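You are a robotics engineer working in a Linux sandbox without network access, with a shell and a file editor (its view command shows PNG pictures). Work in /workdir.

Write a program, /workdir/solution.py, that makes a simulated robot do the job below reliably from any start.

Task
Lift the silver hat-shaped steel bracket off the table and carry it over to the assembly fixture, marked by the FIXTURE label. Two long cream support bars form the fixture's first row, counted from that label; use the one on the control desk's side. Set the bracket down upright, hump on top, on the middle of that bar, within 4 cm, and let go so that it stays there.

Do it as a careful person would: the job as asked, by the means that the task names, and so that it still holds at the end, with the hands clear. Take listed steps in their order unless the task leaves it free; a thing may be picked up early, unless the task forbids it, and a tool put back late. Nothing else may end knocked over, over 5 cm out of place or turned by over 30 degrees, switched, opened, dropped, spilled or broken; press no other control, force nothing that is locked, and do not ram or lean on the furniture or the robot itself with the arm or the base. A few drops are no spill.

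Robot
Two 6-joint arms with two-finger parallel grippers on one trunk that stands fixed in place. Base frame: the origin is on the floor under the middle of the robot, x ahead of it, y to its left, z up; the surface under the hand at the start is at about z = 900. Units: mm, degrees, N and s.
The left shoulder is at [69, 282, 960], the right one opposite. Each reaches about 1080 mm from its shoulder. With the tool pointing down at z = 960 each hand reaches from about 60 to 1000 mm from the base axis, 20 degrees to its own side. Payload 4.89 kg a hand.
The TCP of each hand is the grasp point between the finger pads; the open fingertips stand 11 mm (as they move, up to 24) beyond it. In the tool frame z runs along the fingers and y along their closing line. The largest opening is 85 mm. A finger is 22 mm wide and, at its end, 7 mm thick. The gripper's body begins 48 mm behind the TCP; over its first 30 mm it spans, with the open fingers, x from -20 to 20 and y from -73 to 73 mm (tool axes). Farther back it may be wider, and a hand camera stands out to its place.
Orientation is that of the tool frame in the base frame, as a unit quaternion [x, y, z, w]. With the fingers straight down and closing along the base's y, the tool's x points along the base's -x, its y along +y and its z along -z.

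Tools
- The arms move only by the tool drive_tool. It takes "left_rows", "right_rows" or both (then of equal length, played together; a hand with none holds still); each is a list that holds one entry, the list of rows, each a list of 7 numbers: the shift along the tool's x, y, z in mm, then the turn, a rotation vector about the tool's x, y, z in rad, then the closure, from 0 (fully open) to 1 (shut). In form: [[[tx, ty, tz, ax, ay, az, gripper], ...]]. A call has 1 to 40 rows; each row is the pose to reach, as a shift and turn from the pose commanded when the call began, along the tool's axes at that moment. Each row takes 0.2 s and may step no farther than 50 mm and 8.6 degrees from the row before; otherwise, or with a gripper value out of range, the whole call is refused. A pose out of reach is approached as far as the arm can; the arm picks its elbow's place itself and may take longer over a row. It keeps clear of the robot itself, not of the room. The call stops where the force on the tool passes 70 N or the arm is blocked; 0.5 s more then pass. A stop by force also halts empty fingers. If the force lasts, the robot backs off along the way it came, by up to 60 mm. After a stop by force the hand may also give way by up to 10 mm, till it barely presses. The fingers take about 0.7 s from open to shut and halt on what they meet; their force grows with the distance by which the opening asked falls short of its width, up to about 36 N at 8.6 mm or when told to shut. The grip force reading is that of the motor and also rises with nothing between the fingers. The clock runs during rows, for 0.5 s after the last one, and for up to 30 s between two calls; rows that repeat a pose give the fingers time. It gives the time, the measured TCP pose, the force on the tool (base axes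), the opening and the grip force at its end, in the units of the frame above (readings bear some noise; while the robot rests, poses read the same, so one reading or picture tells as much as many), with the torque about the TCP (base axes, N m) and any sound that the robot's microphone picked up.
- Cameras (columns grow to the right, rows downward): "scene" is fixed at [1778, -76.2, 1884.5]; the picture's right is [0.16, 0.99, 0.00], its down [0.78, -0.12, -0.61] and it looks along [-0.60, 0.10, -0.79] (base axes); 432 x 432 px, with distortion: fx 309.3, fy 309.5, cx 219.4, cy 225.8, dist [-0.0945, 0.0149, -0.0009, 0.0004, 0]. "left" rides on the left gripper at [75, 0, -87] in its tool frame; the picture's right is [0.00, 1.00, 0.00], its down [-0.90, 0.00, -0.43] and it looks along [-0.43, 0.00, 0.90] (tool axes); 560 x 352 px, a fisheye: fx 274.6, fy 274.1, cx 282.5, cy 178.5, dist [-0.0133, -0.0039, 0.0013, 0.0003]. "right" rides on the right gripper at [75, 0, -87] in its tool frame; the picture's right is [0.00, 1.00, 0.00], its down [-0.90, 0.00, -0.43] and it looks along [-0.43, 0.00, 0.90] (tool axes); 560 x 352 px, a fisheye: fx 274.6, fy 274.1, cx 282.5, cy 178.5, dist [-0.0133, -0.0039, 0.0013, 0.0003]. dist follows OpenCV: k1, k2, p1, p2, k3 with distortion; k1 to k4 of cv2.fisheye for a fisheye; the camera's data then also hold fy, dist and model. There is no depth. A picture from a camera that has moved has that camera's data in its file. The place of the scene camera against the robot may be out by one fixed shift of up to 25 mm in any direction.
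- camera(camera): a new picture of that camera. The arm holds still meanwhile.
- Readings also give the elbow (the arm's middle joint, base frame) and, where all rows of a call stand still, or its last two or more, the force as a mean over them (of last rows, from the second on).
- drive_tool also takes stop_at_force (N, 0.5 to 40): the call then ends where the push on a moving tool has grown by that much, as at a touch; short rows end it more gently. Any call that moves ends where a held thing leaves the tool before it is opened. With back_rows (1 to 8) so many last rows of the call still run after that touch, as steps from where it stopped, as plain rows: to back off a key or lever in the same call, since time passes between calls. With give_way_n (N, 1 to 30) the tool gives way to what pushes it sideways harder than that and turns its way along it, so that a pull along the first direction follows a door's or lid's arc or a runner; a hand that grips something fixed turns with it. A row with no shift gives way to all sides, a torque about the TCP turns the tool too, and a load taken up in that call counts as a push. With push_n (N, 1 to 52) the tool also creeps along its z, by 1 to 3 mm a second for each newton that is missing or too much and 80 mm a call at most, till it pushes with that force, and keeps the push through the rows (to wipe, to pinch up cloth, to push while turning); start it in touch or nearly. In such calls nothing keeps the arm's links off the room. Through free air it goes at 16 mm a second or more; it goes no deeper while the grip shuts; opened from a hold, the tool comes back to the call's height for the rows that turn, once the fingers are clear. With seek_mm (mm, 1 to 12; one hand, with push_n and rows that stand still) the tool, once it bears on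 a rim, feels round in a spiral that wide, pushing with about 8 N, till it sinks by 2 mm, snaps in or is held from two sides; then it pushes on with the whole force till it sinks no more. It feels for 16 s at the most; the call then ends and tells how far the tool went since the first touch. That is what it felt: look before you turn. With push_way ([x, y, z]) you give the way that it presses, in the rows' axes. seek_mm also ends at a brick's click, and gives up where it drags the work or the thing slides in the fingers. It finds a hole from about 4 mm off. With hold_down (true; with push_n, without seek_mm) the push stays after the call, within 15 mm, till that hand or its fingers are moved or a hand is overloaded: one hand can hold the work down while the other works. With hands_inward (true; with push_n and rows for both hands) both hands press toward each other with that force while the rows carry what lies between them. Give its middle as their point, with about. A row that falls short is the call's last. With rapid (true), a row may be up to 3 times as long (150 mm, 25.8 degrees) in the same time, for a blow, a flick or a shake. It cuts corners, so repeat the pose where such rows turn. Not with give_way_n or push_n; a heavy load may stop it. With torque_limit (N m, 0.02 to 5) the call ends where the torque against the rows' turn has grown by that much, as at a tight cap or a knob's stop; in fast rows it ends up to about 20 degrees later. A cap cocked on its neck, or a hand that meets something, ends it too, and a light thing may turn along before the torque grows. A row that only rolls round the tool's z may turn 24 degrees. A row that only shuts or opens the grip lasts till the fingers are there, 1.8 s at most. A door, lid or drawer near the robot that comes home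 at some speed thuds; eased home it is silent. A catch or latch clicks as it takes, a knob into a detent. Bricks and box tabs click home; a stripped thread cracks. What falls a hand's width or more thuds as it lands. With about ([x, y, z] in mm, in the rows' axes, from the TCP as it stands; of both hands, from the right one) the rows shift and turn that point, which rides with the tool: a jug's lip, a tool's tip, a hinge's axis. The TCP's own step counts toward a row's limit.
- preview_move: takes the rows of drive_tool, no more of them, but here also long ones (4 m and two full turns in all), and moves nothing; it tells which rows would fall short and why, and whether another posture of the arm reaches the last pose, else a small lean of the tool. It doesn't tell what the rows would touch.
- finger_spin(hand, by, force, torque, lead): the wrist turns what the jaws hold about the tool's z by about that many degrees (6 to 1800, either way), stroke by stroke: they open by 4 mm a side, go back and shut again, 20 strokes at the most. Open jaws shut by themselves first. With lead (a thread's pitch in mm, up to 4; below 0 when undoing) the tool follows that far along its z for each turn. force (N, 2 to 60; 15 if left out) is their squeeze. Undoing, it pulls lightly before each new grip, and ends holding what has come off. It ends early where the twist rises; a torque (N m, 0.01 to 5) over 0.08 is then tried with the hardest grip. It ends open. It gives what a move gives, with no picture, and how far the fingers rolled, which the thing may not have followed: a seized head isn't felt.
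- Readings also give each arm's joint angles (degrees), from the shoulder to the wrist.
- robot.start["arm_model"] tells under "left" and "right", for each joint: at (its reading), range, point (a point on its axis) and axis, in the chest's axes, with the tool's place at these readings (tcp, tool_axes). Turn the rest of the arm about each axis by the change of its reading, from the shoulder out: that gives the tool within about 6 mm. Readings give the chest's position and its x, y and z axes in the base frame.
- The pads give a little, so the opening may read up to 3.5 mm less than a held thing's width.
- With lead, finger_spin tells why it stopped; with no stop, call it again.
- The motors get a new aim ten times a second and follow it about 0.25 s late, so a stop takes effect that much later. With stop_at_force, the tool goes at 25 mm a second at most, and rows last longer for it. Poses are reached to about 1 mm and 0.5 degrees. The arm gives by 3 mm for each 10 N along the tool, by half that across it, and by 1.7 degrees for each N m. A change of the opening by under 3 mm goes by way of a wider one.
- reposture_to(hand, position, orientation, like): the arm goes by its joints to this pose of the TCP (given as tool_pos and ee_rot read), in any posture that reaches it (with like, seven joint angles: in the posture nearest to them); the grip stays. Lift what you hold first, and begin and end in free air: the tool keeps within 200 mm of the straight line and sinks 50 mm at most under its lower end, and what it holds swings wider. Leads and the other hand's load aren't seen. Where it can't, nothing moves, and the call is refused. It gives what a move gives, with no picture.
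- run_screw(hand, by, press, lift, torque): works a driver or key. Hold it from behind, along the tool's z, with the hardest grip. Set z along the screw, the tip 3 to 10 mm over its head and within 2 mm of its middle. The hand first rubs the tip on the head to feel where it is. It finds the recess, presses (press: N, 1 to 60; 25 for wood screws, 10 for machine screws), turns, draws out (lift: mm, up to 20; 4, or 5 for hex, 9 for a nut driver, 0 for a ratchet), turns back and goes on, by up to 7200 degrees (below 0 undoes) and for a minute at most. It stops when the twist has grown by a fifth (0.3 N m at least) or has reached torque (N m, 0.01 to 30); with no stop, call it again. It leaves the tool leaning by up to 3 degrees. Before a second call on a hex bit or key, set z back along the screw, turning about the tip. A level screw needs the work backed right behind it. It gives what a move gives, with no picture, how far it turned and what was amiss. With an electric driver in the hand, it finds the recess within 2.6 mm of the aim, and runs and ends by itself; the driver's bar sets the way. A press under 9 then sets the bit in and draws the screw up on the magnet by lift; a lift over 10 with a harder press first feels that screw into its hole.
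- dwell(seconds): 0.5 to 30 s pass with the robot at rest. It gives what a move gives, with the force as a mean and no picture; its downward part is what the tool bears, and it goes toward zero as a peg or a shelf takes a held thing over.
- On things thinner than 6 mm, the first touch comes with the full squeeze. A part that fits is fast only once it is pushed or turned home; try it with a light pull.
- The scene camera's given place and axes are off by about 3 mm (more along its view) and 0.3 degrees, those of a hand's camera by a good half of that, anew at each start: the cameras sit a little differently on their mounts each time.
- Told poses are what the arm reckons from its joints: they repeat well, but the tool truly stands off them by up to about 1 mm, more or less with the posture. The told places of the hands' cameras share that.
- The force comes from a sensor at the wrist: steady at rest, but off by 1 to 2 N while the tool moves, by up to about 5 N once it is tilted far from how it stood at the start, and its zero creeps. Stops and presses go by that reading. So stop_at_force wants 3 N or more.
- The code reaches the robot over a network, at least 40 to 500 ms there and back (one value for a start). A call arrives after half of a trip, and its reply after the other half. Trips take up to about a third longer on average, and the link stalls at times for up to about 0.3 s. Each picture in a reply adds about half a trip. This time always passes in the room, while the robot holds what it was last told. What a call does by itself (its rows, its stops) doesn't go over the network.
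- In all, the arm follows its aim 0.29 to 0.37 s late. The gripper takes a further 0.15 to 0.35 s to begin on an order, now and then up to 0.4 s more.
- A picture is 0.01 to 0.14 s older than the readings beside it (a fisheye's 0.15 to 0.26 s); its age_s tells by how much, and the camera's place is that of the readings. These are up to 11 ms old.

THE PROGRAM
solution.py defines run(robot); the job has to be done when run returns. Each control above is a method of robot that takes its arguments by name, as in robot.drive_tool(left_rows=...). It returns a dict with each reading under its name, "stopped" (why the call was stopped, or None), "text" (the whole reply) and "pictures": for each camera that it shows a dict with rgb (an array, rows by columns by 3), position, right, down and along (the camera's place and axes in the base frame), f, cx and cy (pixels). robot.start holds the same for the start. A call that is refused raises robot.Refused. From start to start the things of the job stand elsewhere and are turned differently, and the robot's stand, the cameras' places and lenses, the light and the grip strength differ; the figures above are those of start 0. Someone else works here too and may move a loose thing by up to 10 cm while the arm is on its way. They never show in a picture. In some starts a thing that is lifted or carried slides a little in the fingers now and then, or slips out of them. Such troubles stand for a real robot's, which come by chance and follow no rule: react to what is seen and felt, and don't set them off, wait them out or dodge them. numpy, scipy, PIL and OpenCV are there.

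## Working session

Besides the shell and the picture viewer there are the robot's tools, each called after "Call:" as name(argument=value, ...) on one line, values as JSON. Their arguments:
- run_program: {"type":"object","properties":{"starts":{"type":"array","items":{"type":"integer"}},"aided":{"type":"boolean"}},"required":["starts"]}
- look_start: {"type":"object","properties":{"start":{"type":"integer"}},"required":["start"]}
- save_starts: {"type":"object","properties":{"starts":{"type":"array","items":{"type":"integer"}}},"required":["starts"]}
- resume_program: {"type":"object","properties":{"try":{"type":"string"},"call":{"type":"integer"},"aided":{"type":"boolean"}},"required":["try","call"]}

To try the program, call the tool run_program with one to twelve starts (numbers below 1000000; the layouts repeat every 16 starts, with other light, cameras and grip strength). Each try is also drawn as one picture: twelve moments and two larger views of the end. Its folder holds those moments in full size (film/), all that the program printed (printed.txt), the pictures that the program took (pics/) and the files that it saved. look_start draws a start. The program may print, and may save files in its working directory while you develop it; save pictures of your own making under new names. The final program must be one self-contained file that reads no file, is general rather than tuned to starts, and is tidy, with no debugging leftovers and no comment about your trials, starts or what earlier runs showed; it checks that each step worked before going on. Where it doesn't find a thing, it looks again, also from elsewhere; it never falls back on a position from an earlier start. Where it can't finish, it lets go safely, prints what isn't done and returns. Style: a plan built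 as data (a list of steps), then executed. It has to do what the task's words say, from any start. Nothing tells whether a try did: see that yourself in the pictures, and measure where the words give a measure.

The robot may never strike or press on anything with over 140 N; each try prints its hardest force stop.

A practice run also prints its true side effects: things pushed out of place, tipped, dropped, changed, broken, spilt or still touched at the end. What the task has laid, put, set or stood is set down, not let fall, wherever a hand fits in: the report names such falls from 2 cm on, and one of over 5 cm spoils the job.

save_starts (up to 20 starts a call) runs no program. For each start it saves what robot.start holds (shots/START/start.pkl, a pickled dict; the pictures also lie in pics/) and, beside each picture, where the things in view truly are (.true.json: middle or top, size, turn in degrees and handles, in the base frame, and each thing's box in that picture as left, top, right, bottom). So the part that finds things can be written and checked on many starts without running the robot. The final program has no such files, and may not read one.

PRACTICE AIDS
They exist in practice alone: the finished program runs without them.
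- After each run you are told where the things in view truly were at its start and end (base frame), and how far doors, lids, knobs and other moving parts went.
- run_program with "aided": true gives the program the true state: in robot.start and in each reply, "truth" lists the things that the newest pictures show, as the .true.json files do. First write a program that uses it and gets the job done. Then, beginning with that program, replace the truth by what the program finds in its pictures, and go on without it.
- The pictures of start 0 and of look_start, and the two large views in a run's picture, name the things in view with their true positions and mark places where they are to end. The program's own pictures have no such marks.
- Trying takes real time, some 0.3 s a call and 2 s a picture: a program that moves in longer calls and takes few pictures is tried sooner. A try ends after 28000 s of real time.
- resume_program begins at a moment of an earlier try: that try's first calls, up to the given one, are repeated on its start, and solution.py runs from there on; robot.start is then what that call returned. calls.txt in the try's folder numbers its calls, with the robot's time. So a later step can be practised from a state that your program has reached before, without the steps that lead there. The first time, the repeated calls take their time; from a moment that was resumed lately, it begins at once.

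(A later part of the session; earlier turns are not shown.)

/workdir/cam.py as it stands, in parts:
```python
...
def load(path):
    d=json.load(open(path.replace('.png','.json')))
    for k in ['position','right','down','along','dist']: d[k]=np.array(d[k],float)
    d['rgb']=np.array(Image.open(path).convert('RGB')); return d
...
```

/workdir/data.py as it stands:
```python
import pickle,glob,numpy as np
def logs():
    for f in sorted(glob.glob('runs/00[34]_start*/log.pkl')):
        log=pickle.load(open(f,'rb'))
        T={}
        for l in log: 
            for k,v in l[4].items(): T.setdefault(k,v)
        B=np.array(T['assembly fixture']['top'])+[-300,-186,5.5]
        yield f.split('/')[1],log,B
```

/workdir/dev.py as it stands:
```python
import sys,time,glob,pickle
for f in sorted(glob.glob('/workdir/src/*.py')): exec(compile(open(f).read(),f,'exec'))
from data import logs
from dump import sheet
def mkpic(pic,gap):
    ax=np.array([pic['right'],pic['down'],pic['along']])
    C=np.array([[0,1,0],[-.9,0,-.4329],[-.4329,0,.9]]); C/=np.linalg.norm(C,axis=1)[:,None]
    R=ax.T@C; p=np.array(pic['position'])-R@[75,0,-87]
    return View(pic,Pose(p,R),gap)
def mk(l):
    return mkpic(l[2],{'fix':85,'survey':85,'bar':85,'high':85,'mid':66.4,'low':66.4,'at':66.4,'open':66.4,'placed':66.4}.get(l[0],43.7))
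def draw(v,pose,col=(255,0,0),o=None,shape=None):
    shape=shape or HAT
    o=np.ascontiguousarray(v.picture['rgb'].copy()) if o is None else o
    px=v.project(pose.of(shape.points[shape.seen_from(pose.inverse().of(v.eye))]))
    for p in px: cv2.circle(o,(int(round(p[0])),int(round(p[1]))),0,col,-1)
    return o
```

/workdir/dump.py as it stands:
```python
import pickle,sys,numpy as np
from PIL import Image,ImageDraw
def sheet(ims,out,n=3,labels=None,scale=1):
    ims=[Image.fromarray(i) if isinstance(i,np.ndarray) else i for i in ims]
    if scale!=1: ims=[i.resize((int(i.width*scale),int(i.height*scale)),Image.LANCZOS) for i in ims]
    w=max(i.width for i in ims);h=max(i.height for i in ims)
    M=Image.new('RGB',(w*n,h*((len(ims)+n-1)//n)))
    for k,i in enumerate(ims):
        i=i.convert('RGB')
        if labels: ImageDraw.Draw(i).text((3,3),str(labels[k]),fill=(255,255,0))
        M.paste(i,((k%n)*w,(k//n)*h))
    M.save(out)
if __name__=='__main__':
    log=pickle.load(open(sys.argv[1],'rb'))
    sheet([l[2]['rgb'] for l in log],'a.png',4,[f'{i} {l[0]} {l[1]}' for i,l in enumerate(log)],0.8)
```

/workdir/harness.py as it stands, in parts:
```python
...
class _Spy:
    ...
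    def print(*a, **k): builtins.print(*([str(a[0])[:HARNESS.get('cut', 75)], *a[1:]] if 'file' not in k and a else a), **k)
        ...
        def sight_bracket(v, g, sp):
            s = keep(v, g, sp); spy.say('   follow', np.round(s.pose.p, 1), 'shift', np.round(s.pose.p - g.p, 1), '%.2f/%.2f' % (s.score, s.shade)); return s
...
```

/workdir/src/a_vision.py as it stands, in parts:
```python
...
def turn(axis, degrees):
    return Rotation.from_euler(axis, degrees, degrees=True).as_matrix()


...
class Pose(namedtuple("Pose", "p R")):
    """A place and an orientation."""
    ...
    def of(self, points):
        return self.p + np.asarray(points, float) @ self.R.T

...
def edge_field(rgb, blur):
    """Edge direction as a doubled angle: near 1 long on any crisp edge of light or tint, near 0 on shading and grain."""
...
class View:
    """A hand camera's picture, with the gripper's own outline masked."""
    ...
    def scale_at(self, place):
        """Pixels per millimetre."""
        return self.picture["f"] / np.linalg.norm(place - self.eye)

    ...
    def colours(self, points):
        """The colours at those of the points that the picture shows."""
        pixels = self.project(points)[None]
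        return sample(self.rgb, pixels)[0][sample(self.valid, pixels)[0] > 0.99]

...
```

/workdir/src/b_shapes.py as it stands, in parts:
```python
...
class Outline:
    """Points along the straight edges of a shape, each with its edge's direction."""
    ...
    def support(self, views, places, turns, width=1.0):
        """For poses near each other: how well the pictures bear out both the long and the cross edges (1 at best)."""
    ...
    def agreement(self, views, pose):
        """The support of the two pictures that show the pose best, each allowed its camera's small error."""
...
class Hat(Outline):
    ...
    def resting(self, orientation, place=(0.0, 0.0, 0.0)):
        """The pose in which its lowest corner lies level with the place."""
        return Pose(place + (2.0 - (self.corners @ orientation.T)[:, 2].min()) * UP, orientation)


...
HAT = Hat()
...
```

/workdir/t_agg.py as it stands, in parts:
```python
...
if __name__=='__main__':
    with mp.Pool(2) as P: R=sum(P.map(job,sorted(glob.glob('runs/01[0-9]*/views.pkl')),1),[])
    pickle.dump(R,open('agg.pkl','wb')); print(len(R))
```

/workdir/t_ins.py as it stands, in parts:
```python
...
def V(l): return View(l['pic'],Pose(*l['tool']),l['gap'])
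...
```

Call:
run_program(starts=[16,17,18,19,20,21,22,23,24,26,28,30], aided=true)

```text
start 16: the program ran to its end; ended at 66 s after 44 calls; force stops 0; side effects: none; picture: runs/014_start16/film.png
truly, at the start (base frame, mm): silver hat bracket middle [400.0, 250.0, 911.0], turned 5.0 degrees; assembly fixture top [1070.0, 180.0, 970.0], turned -90.0 degrees; black hat bracket middle [360.0, -37.0, 911.0], turned -90.0 degrees; fixture clamp switch middle [533.0, -290.0, 988.0], turned to 0.0 degrees (shut 0.0, open 90.0); front left clamp arm middle [770.0, 542.0, 1136.0], turned to 115.0 degrees (shut 0.0, open 115.0); main switch middle [625.0, -290.0, 988.0], turned to 90.0 degrees (shut 0.0, open 90.0); front right clamp arm middle [770.0, -182.0, 1136.0], turned to 115.0 degrees (shut 0.0, open 115.0); gun test button middle [533.0, -390.0, 983.0], slid to -0.0 (shut 0.0, open 4.0)
truly, at the end (base frame, mm): silver hat bracket middle [769.0, -9.0, 987.0], turned -91.0 degrees; assembly fixture top [1070.0, 180.0, 970.0], turned -90.0 degrees; black hat bracket middle [360.0, -37.0, 911.0], turned -90.0 degrees; front right clamp arm middle [770.0, -182.0, 1136.0], turned to 115.0 degrees (shut 0.0, open 115.0)
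truly, parts that move: fixture clamp switch turns from 0 (shut) to 90 (open) degrees: 0 at the start, 0 to 0 on the way, 0 at the end; front left clamp arm turns from 0 (shut) to 115 (open) degrees: 115 at the start, 115 to 115 on the way, 115 at the end; main switch turns from 0 (shut) to 90 (open) degrees: 90 at the start, 90 to 90 on the way, 90 at the end; front right clamp arm turns from 0 (shut) to 115 (open) degrees: 115 at the start, 115 to 115 on the way, 115 at the end; gun test button slides from 0 (shut) to 4 (open) mm: -0 at the start, -0 to -0 on the way, -0 at the end; far clamp switch turns from 0 (shut) to 90 (open) degrees: 90 at the start, 90 to 90 on the way, 90 at the end; emergency stop button slides from 0 (shut) to 8 (open) mm: 0 at the start, 0 to 0 on the way, 0 at the end; reset button slides from 0 (shut) to 4 (open) mm: -0 at the start, -0 to -0 on the way, -0 at the end
@ [-370  255   11] y5 t0 e2 t0
The bracket stands upright on the bar, 4 mm from its middle.
Done.

start 17: the program ran to its end; ended at 68 s after 43 calls; force stops 0; side effects: none; picture: runs/014_start17/film.png
truly, at the start (base frame, mm): silver hat bracket middle [297.0, 197.0, 911.0], turned -76.0 degrees; assembly fixture top [1070.0, 180.0, 970.0], turned -90.0 degrees; black hat bracket middle [360.0, -60.0, 911.0], turned -90.0 degrees; fixture clamp switch middle [533.0, -290.0, 988.0], turned to 0.0 degrees (shut 0.0, open 90.0); front right clamp arm middle [770.0, -182.0, 1136.0], turned to 115.0 degrees (shut 0.0, open 115.0); main switch middle [625.0, -290.0, 988.0], turned to 90.0 degrees (shut 0.0, open 90.0)
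truly, at the end (base frame, mm): silver hat bracket middle [770.0, -3.0, 987.0], turned -90.0 degrees; assembly fixture top [1070.0, 180.0, 970.0], turned -90.0 degrees; black hat bracket middle [360.0, -60.0, 911.0], turned -90.0 degrees; front right clamp arm middle [770.0, -182.0, 1136.0], turned to 115.0 degrees (shut 0.0, open 115.0)
truly, parts that move: fixture clamp switch turns from 0 (shut) to 90 (open) degrees: 0 at the start, 0 to 0 on the way, 0 at the end; front right clamp arm turns from 0 (shut) to 115 (open) degrees: 115 at the start, 115 to 115 on the way, 115 at the end; main switch turns from 0 (shut) to 90 (open) degrees: 90 at the start, 90 to 90 on the way, 90 at the end; gun test button slides from 0 (shut) to 4 (open) mm: -0 at the start, -0 to -0 on the way, -0 at the end; far clamp switch turns from 0 (shut) to 90 (open) degrees: 90 at the start, 90 to 90 on the way, 90 at the end; front left clamp arm turns from 0 (shut) to 115 (open) degrees: 115 at the start, 115 to 115 on the way, 115 at the end; emergency stop button slides from 0 (shut) to 8 (open) mm: 0 at the start, 0 to 0 on the way, 0 at the end; reset button slides from 0 (shut) to 4 (open) mm: -0 at the start, -0 to -0 on the way, -0 at the end
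@ [-473  203   11] y104 t0 e2 t0
The bracket stands upright on the bar, 1 mm from its middle.
Done.

start 18: the program ran to its end; ended at 55 s after 43 calls; force stops 0; side effects: none; picture: runs/014_start18/film.png
truly, at the start (base frame, mm): silver hat bracket middle [401.0, -93.0, 911.0], turned -91.0 degrees; assembly fixture top [1020.0, 80.0, 970.0], turned -90.0 degrees; front right clamp arm middle [720.0, -283.0, 1136.0], turned to 115.0 degrees (shut 0.0, open 115.0); main switch middle [575.0, -390.0, 988.0], turned to 90.0 degrees (shut 0.0, open 90.0); fixture clamp switch middle [483.0, -390.0, 988.0], turned to 0.0 degrees (shut 0.0, open 90.0); far clamp switch middle [575.0, -490.0, 988.0], turned to 90.0 degrees (shut 0.0, open 90.0); gun test button middle [483.0, -490.0, 983.0], slid to -0.0 (shut 0.0, open 4.0); emergency stop button middle [575.0, -590.0, 1001.0], slid to 0.0 (shut 0.0, open 8.0); reset button middle [483.0, -590.0, 983.0], slid to -0.0 (shut 0.0, open 4.0); black hat bracket middle [369.0, -220.0, 911.0], turned -90.0 degrees; air valve lever middle [530.0, -691.0, 1069.0], turned to 90.0 degrees (shut 0.0, open 90.0); sponge middle [850.0, -420.0, 916.0]; front left clamp arm middle [720.0, 442.0, 1136.0], turned to 115.0 degrees (shut 0.0, open 115.0); degreaser bottle middle [820.0, -660.0, 1035.0], turned 110.0 degrees
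truly, at the end (base frame, mm): silver hat bracket middle [717.0, -107.0, 987.0], turned -90.0 degrees; assembly fixture top [1020.0, 80.0, 970.0], turned -90.0 degrees; black hat bracket middle [369.0, -220.0, 911.0], turned -90.0 degrees; front right clamp arm middle [720.0, -283.0, 1136.0], turned to 115.0 degrees (shut 0.0, open 115.0)
truly, parts that move: front right clamp arm turns from 0 (shut) to 115 (open) degrees: 115 at the start, 115 to 115 on the way, 115 at the end; main switch turns from 0 (shut) to 90 (open) degrees: 90 at the start, 90 to 90 on the way, 90 at the end; fixture clamp switch turns from 0 (shut) to 90 (open) degrees: 0 at the start, 0 to 0 on the way, 0 at the end; far clamp switch turns from 0 (shut) to 90 (open) degrees: 90 at the start, 90 to 90 on the way, 90 at the end; gun test button slides from 0 (shut) to 4 (open) mm: -0 at the start, -0 to -0 on the way, -0 at the end; emergency stop button slides from 0 (shut) to 8 (open) mm: 0 at the start, 0 to 0 on the way, 0 at the end; reset button slides from 0 (shut) to 4 (open) mm: -0 at the start, -0 to -0 on the way, -0 at the end; air valve lever turns from 0 (shut) to 90 (open) degrees: 90 at the start, 90 to 90 on the way, 90 at the end
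@ [-316   14   11] y89 t0 e2 t0
The bracket stands upright on the bar, 3 mm from its middle.
Done.

start 19: the program ran to its end; ended at 66 s after 43 calls; force stops 0; side effects: none; picture: runs/014_start19/film.png
truly, at the start (base frame, mm): silver hat bracket middle [303.0, -37.0, 911.0], turned -115.0 degrees; assembly fixture top [1020.0, 130.0, 970.0], turned -90.0 degrees; front right clamp arm middle [720.0, -233.0, 1136.0], turned to 115.0 degrees (shut 0.0, open 115.0); fixture clamp switch middle [483.0, -340.0, 988.0], turned to 0.0 degrees (shut 0.0, open 90.0); main switch middle [575.0, -340.0, 988.0], turned to 90.0 degrees (shut 0.0, open 90.0); gun test button middle [483.0, -440.0, 983.0], slid to -0.0 (shut 0.0, open 4.0); far clamp switch middle [575.0, -440.0, 988.0], turned to 90.0 degrees (shut 0.0, open 90.0); black hat bracket middle [310.0, -237.0, 911.0], turned -90.0 degrees; emergency stop button middle [575.0, -540.0, 1001.0], slid to 0.0 (shut 0.0, open 8.0); reset button middle [483.0, -540.0, 983.0], slid to -0.0 (shut 0.0, open 4.0); air valve lever middle [530.0, -641.0, 1069.0], turned to 90.0 degrees (shut 0.0, open 90.0); front left clamp arm middle [720.0, 492.0, 1136.0], turned to 115.0 degrees (shut 0.0, open 115.0)
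truly, at the end (base frame, mm): silver hat bracket middle [718.0, -53.0, 987.0], turned -90.0 degrees; assembly fixture top [1020.0, 130.0, 970.0], turned -90.0 degrees; front right clamp arm middle [720.0, -233.0, 1136.0], turned to 115.0 degrees (shut 0.0, open 115.0); black hat bracket middle [310.0, -237.0, 911.0], turned -90.0 degrees
truly, parts that move: front right clamp arm turns from 0 (shut) to 115 (open) degrees: 115 at the start, 115 to 115 on the way, 115 at the end; fixture clamp switch turns from 0 (shut) to 90 (open) degrees: 0 at the start, 0 to 0 on the way, 0 at the end; main switch turns from 0 (shut) to 90 (open) degrees: 90 at the start, 90 to 90 on the way, 90 at the end; gun test button slides from 0 (shut) to 4 (open) mm: -0 at the start, -0 to -0 on the way, -0 at the end; far clamp switch turns from 0 (shut) to 90 (open) degrees: 90 at the start, 90 to 90 on the way, 90 at the end; emergency stop button slides from 0 (shut) to 8 (open) mm: 0 at the start, 0 to 0 on the way, 0 at the end; reset button slides from 0 (shut) to 4 (open) mm: -0 at the start, -0 to -0 on the way, -0 at the end; air valve lever turns from 0 (shut) to 90 (open) degrees: 90 at the start, 90 to 90 on the way, 90 at the end
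@ [-415   16   11] y66 t0 e3 t0
The bracket stands upright on the bar, 1 mm from its middle.
Done.

start 20: the program ran to its end; ended at 146 s after 106 calls; force stops 0; side effects: none; picture: runs/014_start20/film.png
truly, at the start (base frame, mm): silver hat bracket middle [225.0, 8.0, 911.0], turned -108.0 degrees; assembly fixture top [1020.0, 130.0, 970.0], turned -90.0 degrees; front right clamp arm middle [720.0, -233.0, 1136.0], turned to 115.0 degrees (shut 0.0, open 115.0); fixture clamp switch middle [483.0, -340.0, 988.0], turned to 0.0 degrees (shut 0.0, open 90.0); main switch middle [575.0, -340.0, 988.0], turned to 90.0 degrees (shut 0.0, open 90.0); black hat bracket middle [310.0, -243.0, 911.0], turned -90.0 degrees; front left clamp arm middle [720.0, 492.0, 1136.0], turned to 115.0 degrees (shut 0.0, open 115.0); gun test button middle [483.0, -440.0, 983.0], slid to -0.0 (shut 0.0, open 4.0); far clamp switch middle [575.0, -440.0, 988.0], turned to 90.0 degrees (shut 0.0, open 90.0)
truly, at the end (base frame, mm): silver hat bracket middle [719.0, -53.0, 987.0], turned -90.0 degrees; assembly fixture top [1020.0, 130.0, 970.0], turned -90.0 degrees; front right clamp arm middle [720.0, -233.0, 1136.0], turned to 115.0 degrees (shut 0.0, open 115.0); black hat bracket middle [310.0, -243.0, 911.0], turned -90.0 degrees
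truly, parts that move: front right clamp arm turns from 0 (shut) to 115 (open) degrees: 115 at the start, 115 to 115 on the way, 115 at the end; fixture clamp switch turns from 0 (shut) to 90 (open) degrees: 0 at the start, 0 to 0 on the way, 0 at the end; main switch turns from 0 (shut) to 90 (open) degrees: 90 at the start, 90 to 90 on the way, 90 at the end; front left clamp arm turns from 0 (shut) to 115 (open) degrees: 115 at the start, 115 to 115 on the way, 115 at the end; gun test button slides from 0 (shut) to 4 (open) mm: -0 at the start, -0 to -0 on the way, -0 at the end; far clamp switch turns from 0 (shut) to 90 (open) degrees: 90 at the start, 90 to 90 on the way, 90 at the end; emergency stop button slides from 0 (shut) to 8 (open) mm: 0 at the start, 0 to 0 on the way, 0 at the end; middle right clamp arm turns from 0 (shut) to 115 (open) degrees: 115 at the start, 115 to 115 on the way, 115 at the end
@ [-495   63   11] y72 t0 e0 t0
carry the bracket: stopped in row 8 (left hand): the held thing left the to
@ [-444   72   11] y73 t0 e1 t0
carry the bracket: stopped in row 9 (left hand): the held thing left the to
@ [-330   97   11] y76 t0 e1 t0
carry the bracket: stopped in row 2 (left hand): the held thing left the to
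@ [-361   91   11] y77 t0 e1 t0
The bracket stands upright on the bar, 1 mm from its middle.
Done.

start 21: the program ran to its end; ended at 54 s after 44 calls; force stops 0; side effects: none; picture: runs/014_start21/film.png
truly, at the start (base frame, mm): silver hat bracket middle [218.0, -16.0, 911.0], turned 44.0 degrees; assembly fixture top [1020.0, 130.0, 970.0], turned -90.0 degrees; front right clamp arm middle [720.0, -233.0, 1136.0], turned to 115.0 degrees (shut 0.0, open 115.0); fixture clamp switch middle [483.0, -340.0, 988.0], turned to 0.0 degrees (shut 0.0, open 90.0); main switch middle [575.0, -340.0, 988.0], turned to 90.0 degrees (shut 0.0, open 90.0); gun test button middle [483.0, -440.0, 983.0], slid to -0.0 (shut 0.0, open 4.0); far clamp switch middle [575.0, -440.0, 988.0], turned to 90.0 degrees (shut 0.0, open 90.0); front left clamp arm middle [720.0, 492.0, 1136.0], turned to 115.0 degrees (shut 0.0, open 115.0); emergency stop button middle [575.0, -540.0, 1001.0], slid to 0.0 (shut 0.0, open 8.0); reset button middle [483.0, -540.0, 983.0], slid to -0.0 (shut 0.0, open 4.0); black hat bracket middle [310.0, -54.0, 911.0], turned -90.0 degrees; air valve lever middle [530.0, -641.0, 1069.0], turned to 90.0 degrees (shut 0.0, open 90.0)
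truly, at the end (base frame, mm): silver hat bracket middle [722.0, -55.0, 987.0], turned -90.0 degrees; assembly fixture top [1020.0, 130.0, 970.0], turned -90.0 degrees; black hat bracket middle [310.0, -54.0, 911.0], turned -90.0 degrees; front right clamp arm middle [720.0, -233.0, 1136.0], turned to 115.0 degrees (shut 0.0, open 115.0)
truly, parts that move: front right clamp arm turns from 0 (shut) to 115 (open) degrees: 115 at the start, 115 to 115 on the way, 115 at the end; fixture clamp switch turns from 0 (shut) to 90 (open) degrees: 0 at the start, 0 to 0 on the way, 0 at the end; main switch turns from 0 (shut) to 90 (open) degrees: 90 at the start, 90 to 90 on the way, 90 at the end; gun test button slides from 0 (shut) to 4 (open) mm: -0 at the start, -0 to -0 on the way, -0 at the end; far clamp switch turns from 0 (shut) to 90 (open) degrees: 90 at the start, 90 to 90 on the way, 90 at the end; front left clamp arm turns from 0 (shut) to 115 (open) degrees: 115 at the start, 115 to 115 on the way, 115 at the end; emergency stop button slides from 0 (shut) to 8 (open) mm: 0 at the start, 0 to 0 on the way, 0 at the end; reset button slides from 0 (shut) to 4 (open) mm: -0 at the start, -0 to -0 on the way, -0 at the end
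@ [-503   39   11] y44 t0 e0 t0
The bracket stands upright on the bar, 3 mm from its middle.
Done.

start 22: the program ran to its end; ended at 229 s after 153 calls; force stops 0; side effects: none; picture: runs/014_start22/film.png
truly, at the start (base frame, mm): silver hat bracket middle [273.0, 104.0, 911.0], turned -61.0 degrees; assembly fixture top [1020.0, 180.0, 970.0], turned -90.0 degrees; fixture clamp switch middle [483.0, -290.0, 988.0], turned to 0.0 degrees (shut 0.0, open 90.0); black hat bracket middle [384.0, -120.0, 911.0], turned -90.0 degrees; front left clamp arm middle [720.0, 542.0, 1136.0], turned to 115.0 degrees (shut 0.0, open 115.0); front right clamp arm middle [720.0, -182.0, 1136.0], turned to 115.0 degrees (shut 0.0, open 115.0); main switch middle [575.0, -290.0, 988.0], turned to 90.0 degrees (shut 0.0, open 90.0); gun test button middle [483.0, -390.0, 983.0], slid to -0.0 (shut 0.0, open 4.0); far clamp switch middle [575.0, -390.0, 988.0], turned to 90.0 degrees (shut 0.0, open 90.0)
truly, at the end (base frame, mm): silver hat bracket middle [721.0, -3.0, 987.0], turned -90.0 degrees; assembly fixture top [1020.0, 180.0, 970.0], turned -90.0 degrees; black hat bracket middle [384.0, -120.0, 911.0], turned -90.0 degrees; front right clamp arm middle [720.0, -182.0, 1136.0], turned to 115.0 degrees (shut 0.0, open 115.0)
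truly, parts that move: fixture clamp switch turns from 0 (shut) to 90 (open) degrees: 0 at the start, 0 to 0 on the way, 0 at the end; front left clamp arm turns from 0 (shut) to 115 (open) degrees: 115 at the start, 115 to 115 on the way, 115 at the end; front right clamp arm turns from 0 (shut) to 115 (open) degrees: 115 at the start, 115 to 115 on the way, 115 at the end; main switch turns from 0 (shut) to 90 (open) degrees: 90 at the start, 90 to 90 on the way, 90 at the end; gun test button slides from 0 (shut) to 4 (open) mm: -0 at the start, -0 to -0 on the way, -0 at the end; far clamp switch turns from 0 (shut) to 90 (open) degrees: 90 at the start, 90 to 90 on the way, 90 at the end; emergency stop button slides from 0 (shut) to 8 (open) mm: 0 at the start, 0 to 0 on the way, 0 at the end; reset button slides from 0 (shut) to 4 (open) mm: -0 at the start, -0 to -0 on the way, -0 at the end
@ [-447  109   11] y119 t0 e1 t0
reach for the bracket: the bracket is no longer where it was
@ [-447  109   11] y119 t0 e1 t0
reach for the bracket: the bracket is no longer where it was
@ [-447  109   11] y119 t0 e1 t0
carry the bracket: stopped in row 2 (left hand): the held thing left the to
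@ [-460  111   11] y115 t0 e1 t0
reach for the bracket: the bracket is no longer where it was
@ [-460  111   11] y115 t0 e1 t0
carry the bracket: stopped in row 14 (left hand): the held thing left the t
@ [-149  125   11] y108 t0 e0 t0
reach for the bracket: the bracket is no longer where it was
@ [-149  125   11] y108 t0 e0 t0
The bracket stands upright on the bar, 1 mm from its middle.
Done.

start 23: the program ran to its end; ended at 192 s after 149 calls; force stops 0; side effects: none; picture: runs/014_start23/film.png
truly, at the start (base frame, mm): silver hat bracket middle [414.0, 7.0, 911.0], turned 149.0 degrees; assembly fixture top [1020.0, 130.0, 970.0], turned -90.0 degrees; front right clamp arm middle [720.0, -233.0, 1136.0], turned to 115.0 degrees (shut 0.0, open 115.0); fixture clamp switch middle [483.0, -340.0, 988.0], turned to 0.0 degrees (shut 0.0, open 90.0); main switch middle [575.0, -340.0, 988.0], turned to 90.0 degrees (shut 0.0, open 90.0); gun test button middle [483.0, -440.0, 983.0], slid to -0.0 (shut 0.0, open 4.0); far clamp switch middle [575.0, -440.0, 988.0], turned to 90.0 degrees (shut 0.0, open 90.0); front left clamp arm middle [720.0, 492.0, 1136.0], turned to 115.0 degrees (shut 0.0, open 115.0); emergency stop button middle [575.0, -540.0, 1001.0], slid to 0.0 (shut 0.0, open 8.0); reset button middle [483.0, -540.0, 983.0], slid to -0.0 (shut 0.0, open 4.0); black hat bracket middle [310.0, -39.0, 911.0], turned -90.0 degrees; air valve lever middle [530.0, -641.0, 1069.0], turned to 90.0 degrees (shut 0.0, open 90.0)
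truly, at the end (base frame, mm): silver hat bracket middle [722.0, -49.0, 987.0], turned 90.0 degrees; assembly fixture top [1020.0, 130.0, 970.0], turned -90.0 degrees; black hat bracket middle [310.0, -39.0, 911.0], turned -90.0 degrees; front right clamp arm middle [720.0, -233.0, 1136.0], turned to 115.0 degrees (shut 0.0, open 115.0)
truly, parts that move: front right clamp arm turns from 0 (shut) to 115 (open) degrees: 115 at the start, 115 to 115 on the way, 115 at the end; fixture clamp switch turns from 0 (shut) to 90 (open) degrees: 0 at the start, 0 to 0 on the way, 0 at the end; main switch turns from 0 (shut) to 90 (open) degrees: 90 at the start, 90 to 90 on the way, 90 at the end; gun test button slides from 0 (shut) to 4 (open) mm: -0 at the start, -0 to -0 on the way, -0 at the end; far clamp switch turns from 0 (shut) to 90 (open) degrees: 90 at the start, 90 to 90 on the way, 90 at the end; front left clamp arm turns from 0 (shut) to 115 (open) degrees: 115 at the start, 115 to 115 on the way, 115 at the end; emergency stop button slides from 0 (shut) to 8 (open) mm: 0 at the start, 0 to 0 on the way, 0 at the end; reset button slides from 0 (shut) to 4 (open) mm: -0 at the start, -0 to -0 on the way, -0 at the end
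@ [-308   63   11] y149 t0 e0 t0
carry the bracket: stopped in row 9 (left hand): the held thing left the to
@ [-235  115   11] y135 t0 e1 t0
lift the bracket: the bracket is not held as it should be
@ [-234  114   11] y134 t0 e1 t0
carry the bracket: stopped in row 7 (left hand): the held thing left the to
@ [-219  118   11] y134 t0 e0 t0
carry the bracket: stopped in row 7 (left hand): the held thing left the to
@ [-163  119   11] y124 t0 e1 t0
carry the bracket: stopped in row 8 (left hand): the held thing left the to
@ [-118   89   11] y75 t0 e6 t8
The bracket stands upright on the bar, 6 mm from its middle.
Done.

start 24: the program ran to its end; ended at 59 s after 43 calls; force stops 0; side effects: none; picture: runs/014_start24/film.png
truly, at the start (base frame, mm): silver hat bracket middle [408.0, -255.0, 911.0], turned 76.0 degrees; assembly fixture top [1020.0, 130.0, 970.0], turned -90.0 degrees; fixture clamp switch middle [483.0, -340.0, 988.0], turned to 0.0 degrees (shut 0.0, open 90.0); gun test button middle [483.0, -440.0, 983.0], slid to -0.0 (shut 0.0, open 4.0); main switch middle [575.0, -340.0, 988.0], turned to 90.0 degrees (shut 0.0, open 90.0); far clamp switch middle [575.0, -440.0, 988.0], turned to 90.0 degrees (shut 0.0, open 90.0); reset button middle [483.0, -540.0, 983.0], slid to -0.0 (shut 0.0, open 4.0); emergency stop button middle [575.0, -540.0, 1001.0], slid to 0.0 (shut 0.0, open 8.0); front right clamp arm middle [720.0, -232.0, 1136.0], turned to 115.0 degrees (shut 0.0, open 115.0); air valve lever middle [530.0, -641.0, 1069.0], turned to 90.0 degrees (shut 0.0, open 90.0); black hat bracket middle [310.0, -289.0, 911.0], turned -90.0 degrees; gauge needle middle [488.0, -736.0, 1032.0], turned to 27.1 degrees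 (shut -135.0, open 135.0)
truly, at the end (base frame, mm): silver hat bracket middle [720.0, -53.0, 987.0], turned 90.0 degrees; assembly fixture top [1020.0, 130.0, 970.0], turned -90.0 degrees; front right clamp arm middle [720.0, -232.0, 1136.0], turned to 115.0 degrees (shut 0.0, open 115.0)
truly, parts that move: fixture clamp switch turns from 0 (shut) to 90 (open) degrees: 0 at the start, 0 to 0 on the way, 0 at the end; gun test button slides from 0 (shut) to 4 (open) mm: -0 at the start, -0 to -0 on the way, -0 at the end; main switch turns from 0 (shut) to 90 (open) degrees: 90 at the start, 90 to 90 on the way, 90 at the end; far clamp switch turns from 0 (shut) to 90 (open) degrees: 90 at the start, 90 to 90 on the way, 90 at the end; reset button slides from 0 (shut) to 4 (open) mm: -0 at the start, -0 to -0 on the way, -0 at the end; emergency stop button slides from 0 (shut) to 8 (open) mm: 0 at the start, 0 to 0 on the way, 0 at the end; front right clamp arm turns from 0 (shut) to 115 (open) degrees: 115 at the start, 115 to 115 on the way, 115 at the end; air valve lever turns from 0 (shut) to 90 (open) degrees: 90 at the start, 90 to 90 on the way, 90 at the end
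@ [-313 -200   11] y76 t0 e1 t0
The bracket stands upright on the bar, 2 mm from its middle.
Done.

start 26: the program ran to its end; ended at 98 s after 58 calls; force stops 0; side effects: none; picture: runs/014_start26/film.png
truly, at the start (base frame, mm): silver hat bracket middle [370.0, 76.0, 911.0], turned -39.0 degrees; assembly fixture top [1020.0, 130.0, 970.0], turned -90.0 degrees; front right clamp arm middle [720.0, -232.0, 1136.0], turned to 115.0 degrees (shut 0.0, open 115.0); main switch middle [575.0, -340.0, 988.0], turned to 90.0 degrees (shut 0.0, open 90.0); fixture clamp switch middle [483.0, -340.0, 988.0], turned to 0.0 degrees (shut 0.0, open 90.0); far clamp switch middle [575.0, -440.0, 988.0], turned to 90.0 degrees (shut 0.0, open 90.0); gun test button middle [483.0, -440.0, 983.0], slid to -0.0 (shut 0.0, open 4.0); front left clamp arm middle [720.0, 492.0, 1136.0], turned to 115.0 degrees (shut 0.0, open 115.0); black hat bracket middle [310.0, -32.0, 911.0], turned -90.0 degrees; emergency stop button middle [575.0, -540.0, 1001.0], slid to 0.0 (shut 0.0, open 8.0); reset button middle [483.0, -540.0, 983.0], slid to -0.0 (shut 0.0, open 4.0); sponge middle [850.0, -370.0, 916.0]
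truly, at the end (base frame, mm): silver hat bracket middle [720.0, -54.0, 987.0], turned -91.0 degrees; assembly fixture top [1020.0, 130.0, 970.0], turned -90.0 degrees; black hat bracket middle [310.0, -32.0, 911.0], turned -90.0 degrees; front right clamp arm middle [720.0, -232.0, 1136.0], turned to 115.0 degrees (shut 0.0, open 115.0)
truly, parts that move: front right clamp arm turns from 0 (shut) to 115 (open) degrees: 115 at the start, 115 to 115 on the way, 115 at the end; main switch turns from 0 (shut) to 90 (open) degrees: 90 at the start, 90 to 90 on the way, 90 at the end; fixture clamp switch turns from 0 (shut) to 90 (open) degrees: 0 at the start, 0 to 0 on the way, 0 at the end; far clamp switch turns from 0 (shut) to 90 (open) degrees: 90 at the start, 90 to 90 on the way, 90 at the end; gun test button slides from 0 (shut) to 4 (open) mm: -0 at the start, -0 to -0 on the way, -0 at the end; front left clamp arm turns from 0 (shut) to 115 (open) degrees: 115 at the start, 115 to 115 on the way, 115 at the end; emergency stop button slides from 0 (shut) to 8 (open) mm: 0 at the start, 0 to 0 on the way, 0 at the end; reset button slides from 0 (shut) to 4 (open) mm: -0 at the start, -0 to -0 on the way, -0 at the end
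@ [-350  131   11] y141 t0 e2 t0
reach for the bracket: the bracket is no longer where it was
@ [-300  187   11] y140 t0 e2 t0
The bracket stands upright on the bar, 0 mm from its middle.
Done.

start 28: the program ran to its end; ended at 78 s after 52 calls; force stops 0; side effects: none; picture: runs/014_start28/film.png
truly, at the start (base frame, mm): silver hat bracket middle [511.0, -34.0, 911.0], turned -75.0 degrees; assembly fixture top [1120.0, 230.0, 970.0], turned -90.0 degrees; fixture clamp switch middle [583.0, -240.0, 988.0], turned to 0.0 degrees (shut 0.0, open 90.0); black hat bracket middle [410.0, -133.0, 911.0], turned -90.0 degrees; main switch middle [675.0, -240.0, 988.0], turned to 90.0 degrees (shut 0.0, open 90.0); gun test button middle [583.0, -340.0, 983.0], slid to -0.0 (shut 0.0, open 4.0); front right clamp arm middle [820.0, -132.0, 1136.0], turned to 115.0 degrees (shut 0.0, open 115.0); far clamp switch middle [675.0, -340.0, 988.0], turned to 90.0 degrees (shut 0.0, open 90.0); reset button middle [583.0, -440.0, 983.0], slid to -0.0 (shut 0.0, open 4.0); emergency stop button middle [675.0, -440.0, 1001.0], slid to 0.0 (shut 0.0, open 8.0)
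truly, at the end (base frame, mm): silver hat bracket middle [819.0, 50.0, 987.0], turned -89.0 degrees; assembly fixture top [1120.0, 230.0, 970.0], turned -90.0 degrees; front right clamp arm middle [820.0, -132.0, 1136.0], turned to 115.0 degrees (shut 0.0, open 115.0); black hat bracket middle [410.0, -133.0, 911.0], turned -90.0 degrees
truly, parts that move: fixture clamp switch turns from 0 (shut) to 90 (open) degrees: 0 at the start, 0 to 0 on the way, 0 at the end; main switch turns from 0 (shut) to 90 (open) degrees: 90 at the start, 90 to 90 on the way, 90 at the end; gun test button slides from 0 (shut) to 4 (open) mm: -0 at the start, -0 to -0 on the way, -0 at the end; front right clamp arm turns from 0 (shut) to 115 (open) degrees: 115 at the start, 115 to 115 on the way, 115 at the end; far clamp switch turns from 0 (shut) to 90 (open) degrees: 90 at the start, 90 to 90 on the way, 90 at the end; reset button slides from 0 (shut) to 4 (open) mm: -0 at the start, -0 to -0 on the way, -0 at the end; emergency stop button slides from 0 (shut) to 8 (open) mm: 0 at the start, 0 to 0 on the way, 0 at the end; air valve lever turns from 0 (shut) to 90 (open) degrees: 90 at the start, 90 to 90 on the way, 90 at the end
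@ [-308  -81   11] y106 t0 e1 t0
The bracket stands upright on the bar, 2 mm from its middle.
Done.

start 30: the program ran to its end; ended at 213 s after 164 calls; force stops 0; side effects: none; picture: runs/014_start30/film.png
truly, at the start (base frame, mm): silver hat bracket middle [240.0, -1.0, 911.0], turned -129.0 degrees; assembly fixture top [1020.0, 180.0, 970.0], turned -90.0 degrees; fixture clamp switch middle [483.0, -290.0, 988.0], turned to 0.0 degrees (shut 0.0, open 90.0); front right clamp arm middle [720.0, -182.0, 1136.0], turned to 115.0 degrees (shut 0.0, open 115.0); main switch middle [575.0, -290.0, 988.0], turned to 90.0 degrees (shut 0.0, open 90.0); black hat bracket middle [385.0, -120.0, 911.0], turned -90.0 degrees; gun test button middle [483.0, -390.0, 983.0], slid to -0.0 (shut 0.0, open 4.0); far clamp switch middle [575.0, -390.0, 988.0], turned to 90.0 degrees (shut 0.0, open 90.0); reset button middle [483.0, -490.0, 983.0], slid to -0.0 (shut 0.0, open 4.0); emergency stop button middle [575.0, -490.0, 1001.0], slid to 0.0 (shut 0.0, open 8.0)
truly, at the end (base frame, mm): silver hat bracket middle [720.0, -2.0, 987.0], turned 91.0 degrees; assembly fixture top [1020.0, 180.0, 970.0], turned -90.0 degrees; black hat bracket middle [385.0, -120.0, 911.0], turned -90.0 degrees; front right clamp arm middle [720.0, -182.0, 1136.0], turned to 115.0 degrees (shut 0.0, open 115.0)
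truly, parts that move: fixture clamp switch turns from 0 (shut) to 90 (open) degrees: 0 at the start, 0 to 0 on the way, 0 at the end; front right clamp arm turns from 0 (shut) to 115 (open) degrees: 115 at the start, 115 to 115 on the way, 115 at the end; main switch turns from 0 (shut) to 90 (open) degrees: 90 at the start, 90 to 90 on the way, 90 at the end; gun test button slides from 0 (shut) to 4 (open) mm: -0 at the start, -0 to -0 on the way, -0 at the end; far clamp switch turns from 0 (shut) to 90 (open) degrees: 90 at the start, 90 to 90 on the way, 90 at the end; reset button slides from 0 (shut) to 4 (open) mm: -0 at the start, -0 to -0 on the way, -0 at the end; emergency stop button slides from 0 (shut) to 8 (open) mm: 0 at the start, 0 to 0 on the way, 0 at the end; front left clamp arm turns from 0 (shut) to 115 (open) degrees: 115 at the start, 115 to 115 on the way, 115 at the end
@ [-480    5   11] y51 t0 e2 t0
carry the bracket: stopped in row 14 (left hand): the held thing left the t
@ [-90 120  11] y83 t0 e1 t0
carry the bracket: stopped in row 6 (left hand): the held thing left the to
@ [-78  95  11] y77 t0 e1 t0
lift the bracket: the bracket is not held as it should be
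@ [-76  95  11] y79 t0 e1 t0
reach for the bracket: the bracket is no longer where it was
@ [-92 162  11] y79 t0 e2 t0
carry the bracket: stopped in row 13 (left hand): the held thing left the t
@ [-57  93  24] y135 t90 e3 t90
carry the bracket: stopped in row 13 (left hand): the held thing left the t
@ [-251   86   11] y132 t0 e1 t0
The bracket stands upright on the bar, 3 mm from its middle.
Done.
```

```bash
cd /workdir && grep -B1 -E "follow" runs/014_start22/full.txt | grep -v "^--" | cut -c1-120 | head -60; grep -h "follow" runs/014*/full.txt | awk '{print $NF}' | cut -d/ -f1 | sort -n | tr '\n' ' '
```

```text
   pic 10 B [273.0, 104.0, 911.0] -61.0 0
   follow [274.1 103.2 907.8] shift [ 0.6 -1.  -3. ] 0.78/1.13
   pic 11 B [273.0, 104.0, 911.0] -61.0 0
   follow [274.9 102.5 908.1] shift [ 0.8 -0.6 -2.7] 0.60/0.95
   pic 12 B [273.0, 104.0, 911.0] -61.0 0
   follow [269.5 100.7 910. ] shift [-5.4 -1.9 -0.8] 0.21/1.03
   pic 16 B [273.0, 104.0, 911.0] -61.0 0
   follow [274.3 103.  907.8] shift [ 0.8 -1.3 -3. ] 0.71/1.10
   pic 17 B [273.0, 104.0, 911.0] -61.0 0
   follow [274.7 103.9 910.9] shift [0.4 0.9 0.1] 0.58/0.95
   pic 18 B [273.0, 104.0, 911.0] -61.0 0
   follow [272.8 103.3 913.5] shift [-1.9 -0.7  2.7] 0.29/0.42
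   pic 22 B [273.0, 104.0, 911.0] -61.0 0
   follow [274.4 103.2 908.7] shift [ 0.9 -0.8 -2.1] 0.74/1.20
   pic 23 B [273.0, 104.0, 911.0] -61.0 0
   follow [274.8 103.9 911. ] shift [0.4 0.7 0.2] 0.62/0.94
   pic 24 B [273.0, 104.0, 911.0] -61.0 0
   follow [274.8 102.5 908.6] shift [-0.  -1.4 -2.2] 0.52/0.98
   pic 28 B [260.0, 105.0, 911.0] -65.0 0
   follow [261.3 104.2 907.2] shift [ 0.9 -1.4 -3.6] 0.79/1.14
   pic 29 B [260.0, 105.0, 911.0] -65.0 0
   follow [261.7 104.  908.3] shift [ 0.4 -0.2 -2.5] 0.64/0.98
   pic 30 B [260.0, 105.0, 911.0] -65.0 0
   follow [256.2 101.4 909.5] shift [-5.5 -2.6 -1.3] 0.19/1.11
   pic 34 B [260.0, 105.0, 911.0] -65.0 0
   follow [261.6 104.3 907.5] shift [ 1.3 -1.3 -3.3] 0.78/1.19
   pic 35 B [260.0, 105.0, 911.0] -65.0 0
   follow [261.5 103.9 908.7] shift [-0.1 -0.4 -2.1] 0.62/0.99
   pic 36 B [260.0, 105.0, 911.0] -65.0 0
   follow [263.1 102.8 908. ] shift [ 1.6 -1.1 -2.8] 0.39/0.97
   pic 40 B [571.0, 120.0, 911.0] -71.0 0
   follow [572.  118.8 907. ] shift [ 0.7 -1.5 -3.8] 0.78/1.16
   pic 41 B [571.0, 120.0, 911.0] -71.0 0
   follow [572.3 119.1 909.2] shift [ 0.2  0.3 -1.6] 0.65/0.89
   pic 42 B [571.0, 120.0, 911.0] -71.0 0
   follow [569.6 120.8 916.1] shift [-2.7  1.7  5.3] 0.28/0.61
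   pic 46 B [571.0, 120.0, 911.0] -71.0 0
   follow [572.  119.1 907.6] shift [ 0.8 -1.1 -3.2] 0.73/1.20
   pic 47 B [571.0, 120.0, 911.0] -71.0 0
   follow [572.2 118.9 909.2] shift [ 0.2 -0.3 -1.6] 0.66/0.88
   pic 48 B [571.0, 120.0, 911.0] -71.0 0
   follow [571.  119.9 913.3] shift [-1.2  1.   2.5] 0.42/0.60
0.02 0.06 0.19 0.21 0.28 0.29 0.39 0.41 0.42 0.42 0.45 0.46 0.47 0.47 0.50 0.51 0.52 0.52 0.52 0.52 0.53 0.53 0.54 0.54 0.55 0.55 0.56 0.58 0.58 0.58 0.59 0.59 0.59 0.59 0.59 0.60 0.60 0.60 0.60 0.61 0.61 0.62 0.62 0.62 0.62 0.62 0.63 0.64 0.64 0.65 0.65 0.65 0.65 0.65 0.66 0.66 0.66 0.66 0.67 0.67 0.68 0.68 0.68 0.69 0.69 0.69 0.70 0.70 0.70 0.71 0.71 0.72 0.72 0.73 0.73 0.73 0.74 0.74 0.74 0.75 0.75 0.76 0.76 0.77 0.78 0.78 0.78 0.78 0.79 0.79 0.79 0.80 0.82 0.82 0.83 0.84 0.91 
```

```bash
cd /workdir && cat > t_a.py <<'E'
from dev import *
from t_ins import V
from PIL import Image
L=pickle.load(open('runs/014_start22/views.pkl','rb'))
ims=[]
for i in (11,12,30,42):
    l=L[i]; v=V(l); t=l['truth']['silver hat bracket']
    pose=HAT.resting(turn('z',t['yaw']),np.array([*t['centre'][:2],900.]))
    o=draw(v,pose); o[v.valid<.5]=(o[v.valid<.5]*.7+np.array([0,60,0])).astype(np.uint8); ims.append(o)
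    print(i,[ (round(s.score,2),np.round(s.pose.p-pose.p,1)) for s in [sight_bracket([v],pose,(2,2,1.5,0,0,1.5))]],HAT.agreement([v],pose),len(v.colours(pose.of(HAT.points))))
Image.fromarray(np.vstack([np.hstack(ims[:2]),np.hstack(ims[2:])])).save('a.png')
E
python t_a.py
```

```text
11 [(np.float64(0.6), array([ 1.9, -1.4, -2.6]))] 0.6035331735611591 126
12 [(np.float64(0.24), array([-3.1, -0.5,  4.4]))] 0.437762134164989 126
30 [(np.float64(0.2), array([-4.2, -3.4, -1.3]))] 0.42302069322534264 126
42 [(np.float64(0.41), array([-0.2, -0. ,  2.7]))] 0.36417143873815855 126
```

View /workdir/a.png

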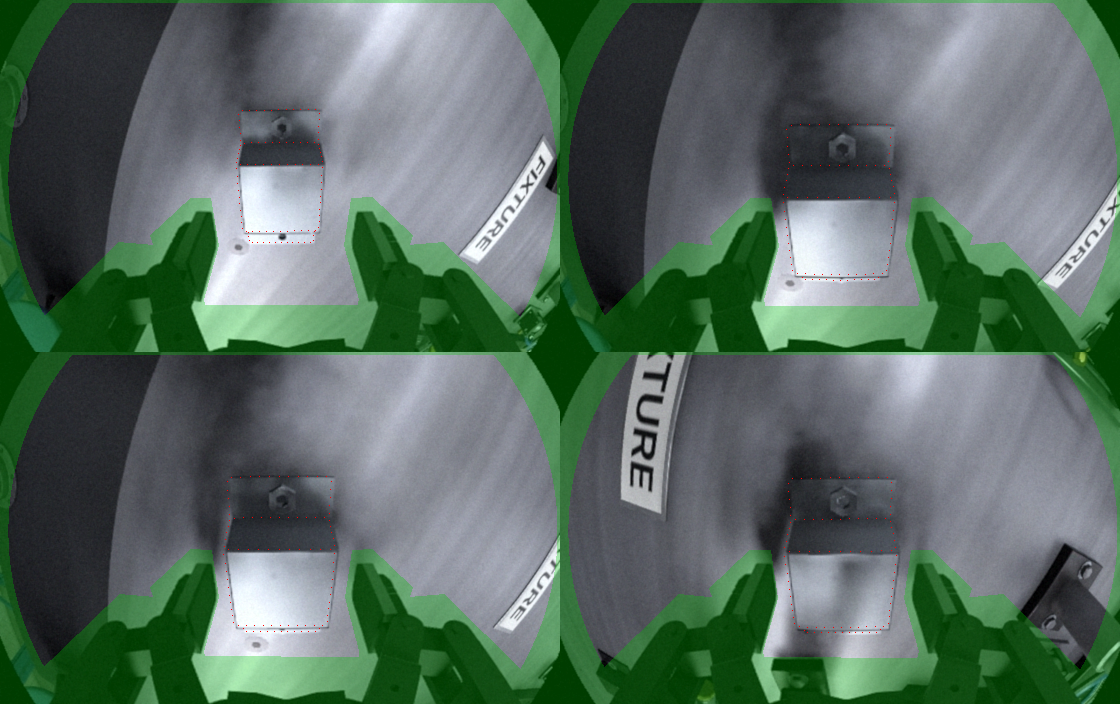

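```bash
cd /workdir && cat > t_fol.py <<'E'
import dev
from dev import *
from t_ins import V
cv2.setNumThreads(1)
D=[]
for f in sorted(glob.glob('runs/01[0-9]*/views.pkl')):
    for i,l in enumerate(pickle.load(open(f,'rb'))):
        t=l['truth'].get('silver hat bracket')
        if l['step'].startswith('reach') and t and t['tilt'] in (0,180) and np.linalg.norm(np.array(t['centre'][:2])-l['tool'][0][:2])<30 and t['centre'][2]<913:
            D.append((f[5:16],i,l,HAT.resting(turn('z',t['yaw'])@turn('x',t['tilt']),np.array([*t['centre'][:2],900.]))))
print(len(D))
def mkfit(stages,cap):
    def edges(self, place, width):
        blur = min(cap,max(1.0, round(2.0 * width * self.scale_at(place)) / 2.0))
        if blur not in self.fields: self.fields[blur] = np.dstack([edge_field(self.rgb, blur) * self.valid[..., None], self.valid])
        return self.fields[blur]
    def fit(self, views, pose, spread):
        spread = np.array(spread, float); scatter = np.random.default_rng(0)
        for shrink, width in stages:
            steps = scatter.normal(size=(30 * np.count_nonzero(spread), 6)) * spread * shrink; steps[0] = 0.0
            places = pose.p + steps[:, :3]; turns = Rotation.from_rotvec(steps[:, 3:], degrees=True).as_matrix() @ pose.R
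            best = np.argmax(self.support(views, places, turns, width)); pose = Pose(places[best], turns[best])
        return pose, self.agreement(views, pose)
    View.edges=edges; Outline.fit=fit
A=((1, 2), (1, 2), (0.7, 2), (0.5, 1), (0.4, 1), (0.3, 1), (0.2, 1), (0.1, 1))
for name,st,cap in (('now',A,9),('cap3',A,3),('cap2.5',A,2.5),('cap2',A,2),('cap1.5',A,1.5)):
    mkfit(st,cap); rng=np.random.default_rng(1); S=[];E=[];N=[]
    for n,i,l,pose in D:
        v=V(l)
        for k in range(2):
            g=Pose(pose.p+np.append(rng.normal(size=2)*1.5,0),turn('z',rng.normal()*1.2)@pose.R); s=sight_bracket([v],g,(2,2,1.5,0,0,1.5)); S.append(s.score); E.append(np.linalg.norm((s.pose.p-pose.p)[:2]))
        a=rng.uniform(0,6.3); g=Pose(pose.p+rng.uniform(20,70)*np.array([np.cos(a),np.sin(a),0]),turn('z',rng.normal()*5)@pose.R); s=sight_bracket([v],g,(2,2,1.5,0,0,1.5))
        if np.linalg.norm((s.pose.p-g.p)[:2])<8: N.append(s.score)
    print(name,np.round(np.sort(S)[:12],2),'err',np.round(np.sort(E)[::-1][:6],1),'neg',np.round(np.sort(N)[::-1][:8],2))
E
OMP_NUM_THREADS=1 python t_fol.py
```

```text
214
now [0.14 0.2  0.21 0.21 0.21 0.22 0.23 0.25 0.25 0.28 0.28 0.3 ] err [13.   7.1  6.1  5.5  5.3  5. ] neg [0.36 0.34 0.32 0.32 0.31 0.3  0.29 0.25]
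cap3 [0.25 0.36 0.41 0.42 0.43 0.44 0.46 0.46 0.47 0.47 0.48 0.48] err [5.8 4.3 4.2 4.1 4.1 4. ] neg [0.36 0.34 0.32 0.32 0.31 0.3  0.29 0.28]
cap2.5 [0.41 0.41 0.42 0.44 0.46 0.46 0.47 0.47 0.47 0.48 0.48 0.48] err [5.5 5.  4.2 4.1 4.1 4.1] neg [0.36 0.34 0.32 0.32 0.3  0.29 0.28 0.27]
cap2 [0.45 0.45 0.46 0.46 0.47 0.47 0.47 0.47 0.47 0.48 0.48 0.48] err [4.4 4.4 4.1 4.1 3.7 3.7] neg [0.36 0.35 0.32 0.3  0.3  0.29 0.28 0.27]
cap1.5 [0.26 0.31 0.44 0.45 0.48 0.48 0.49 0.5  0.5  0.52 0.52 0.53] err [10.7  4.6  4.6  4.1  4.1  3.7] neg [0.36 0.35 0.34 0.3  0.3  0.29 0.28 0.28]
```

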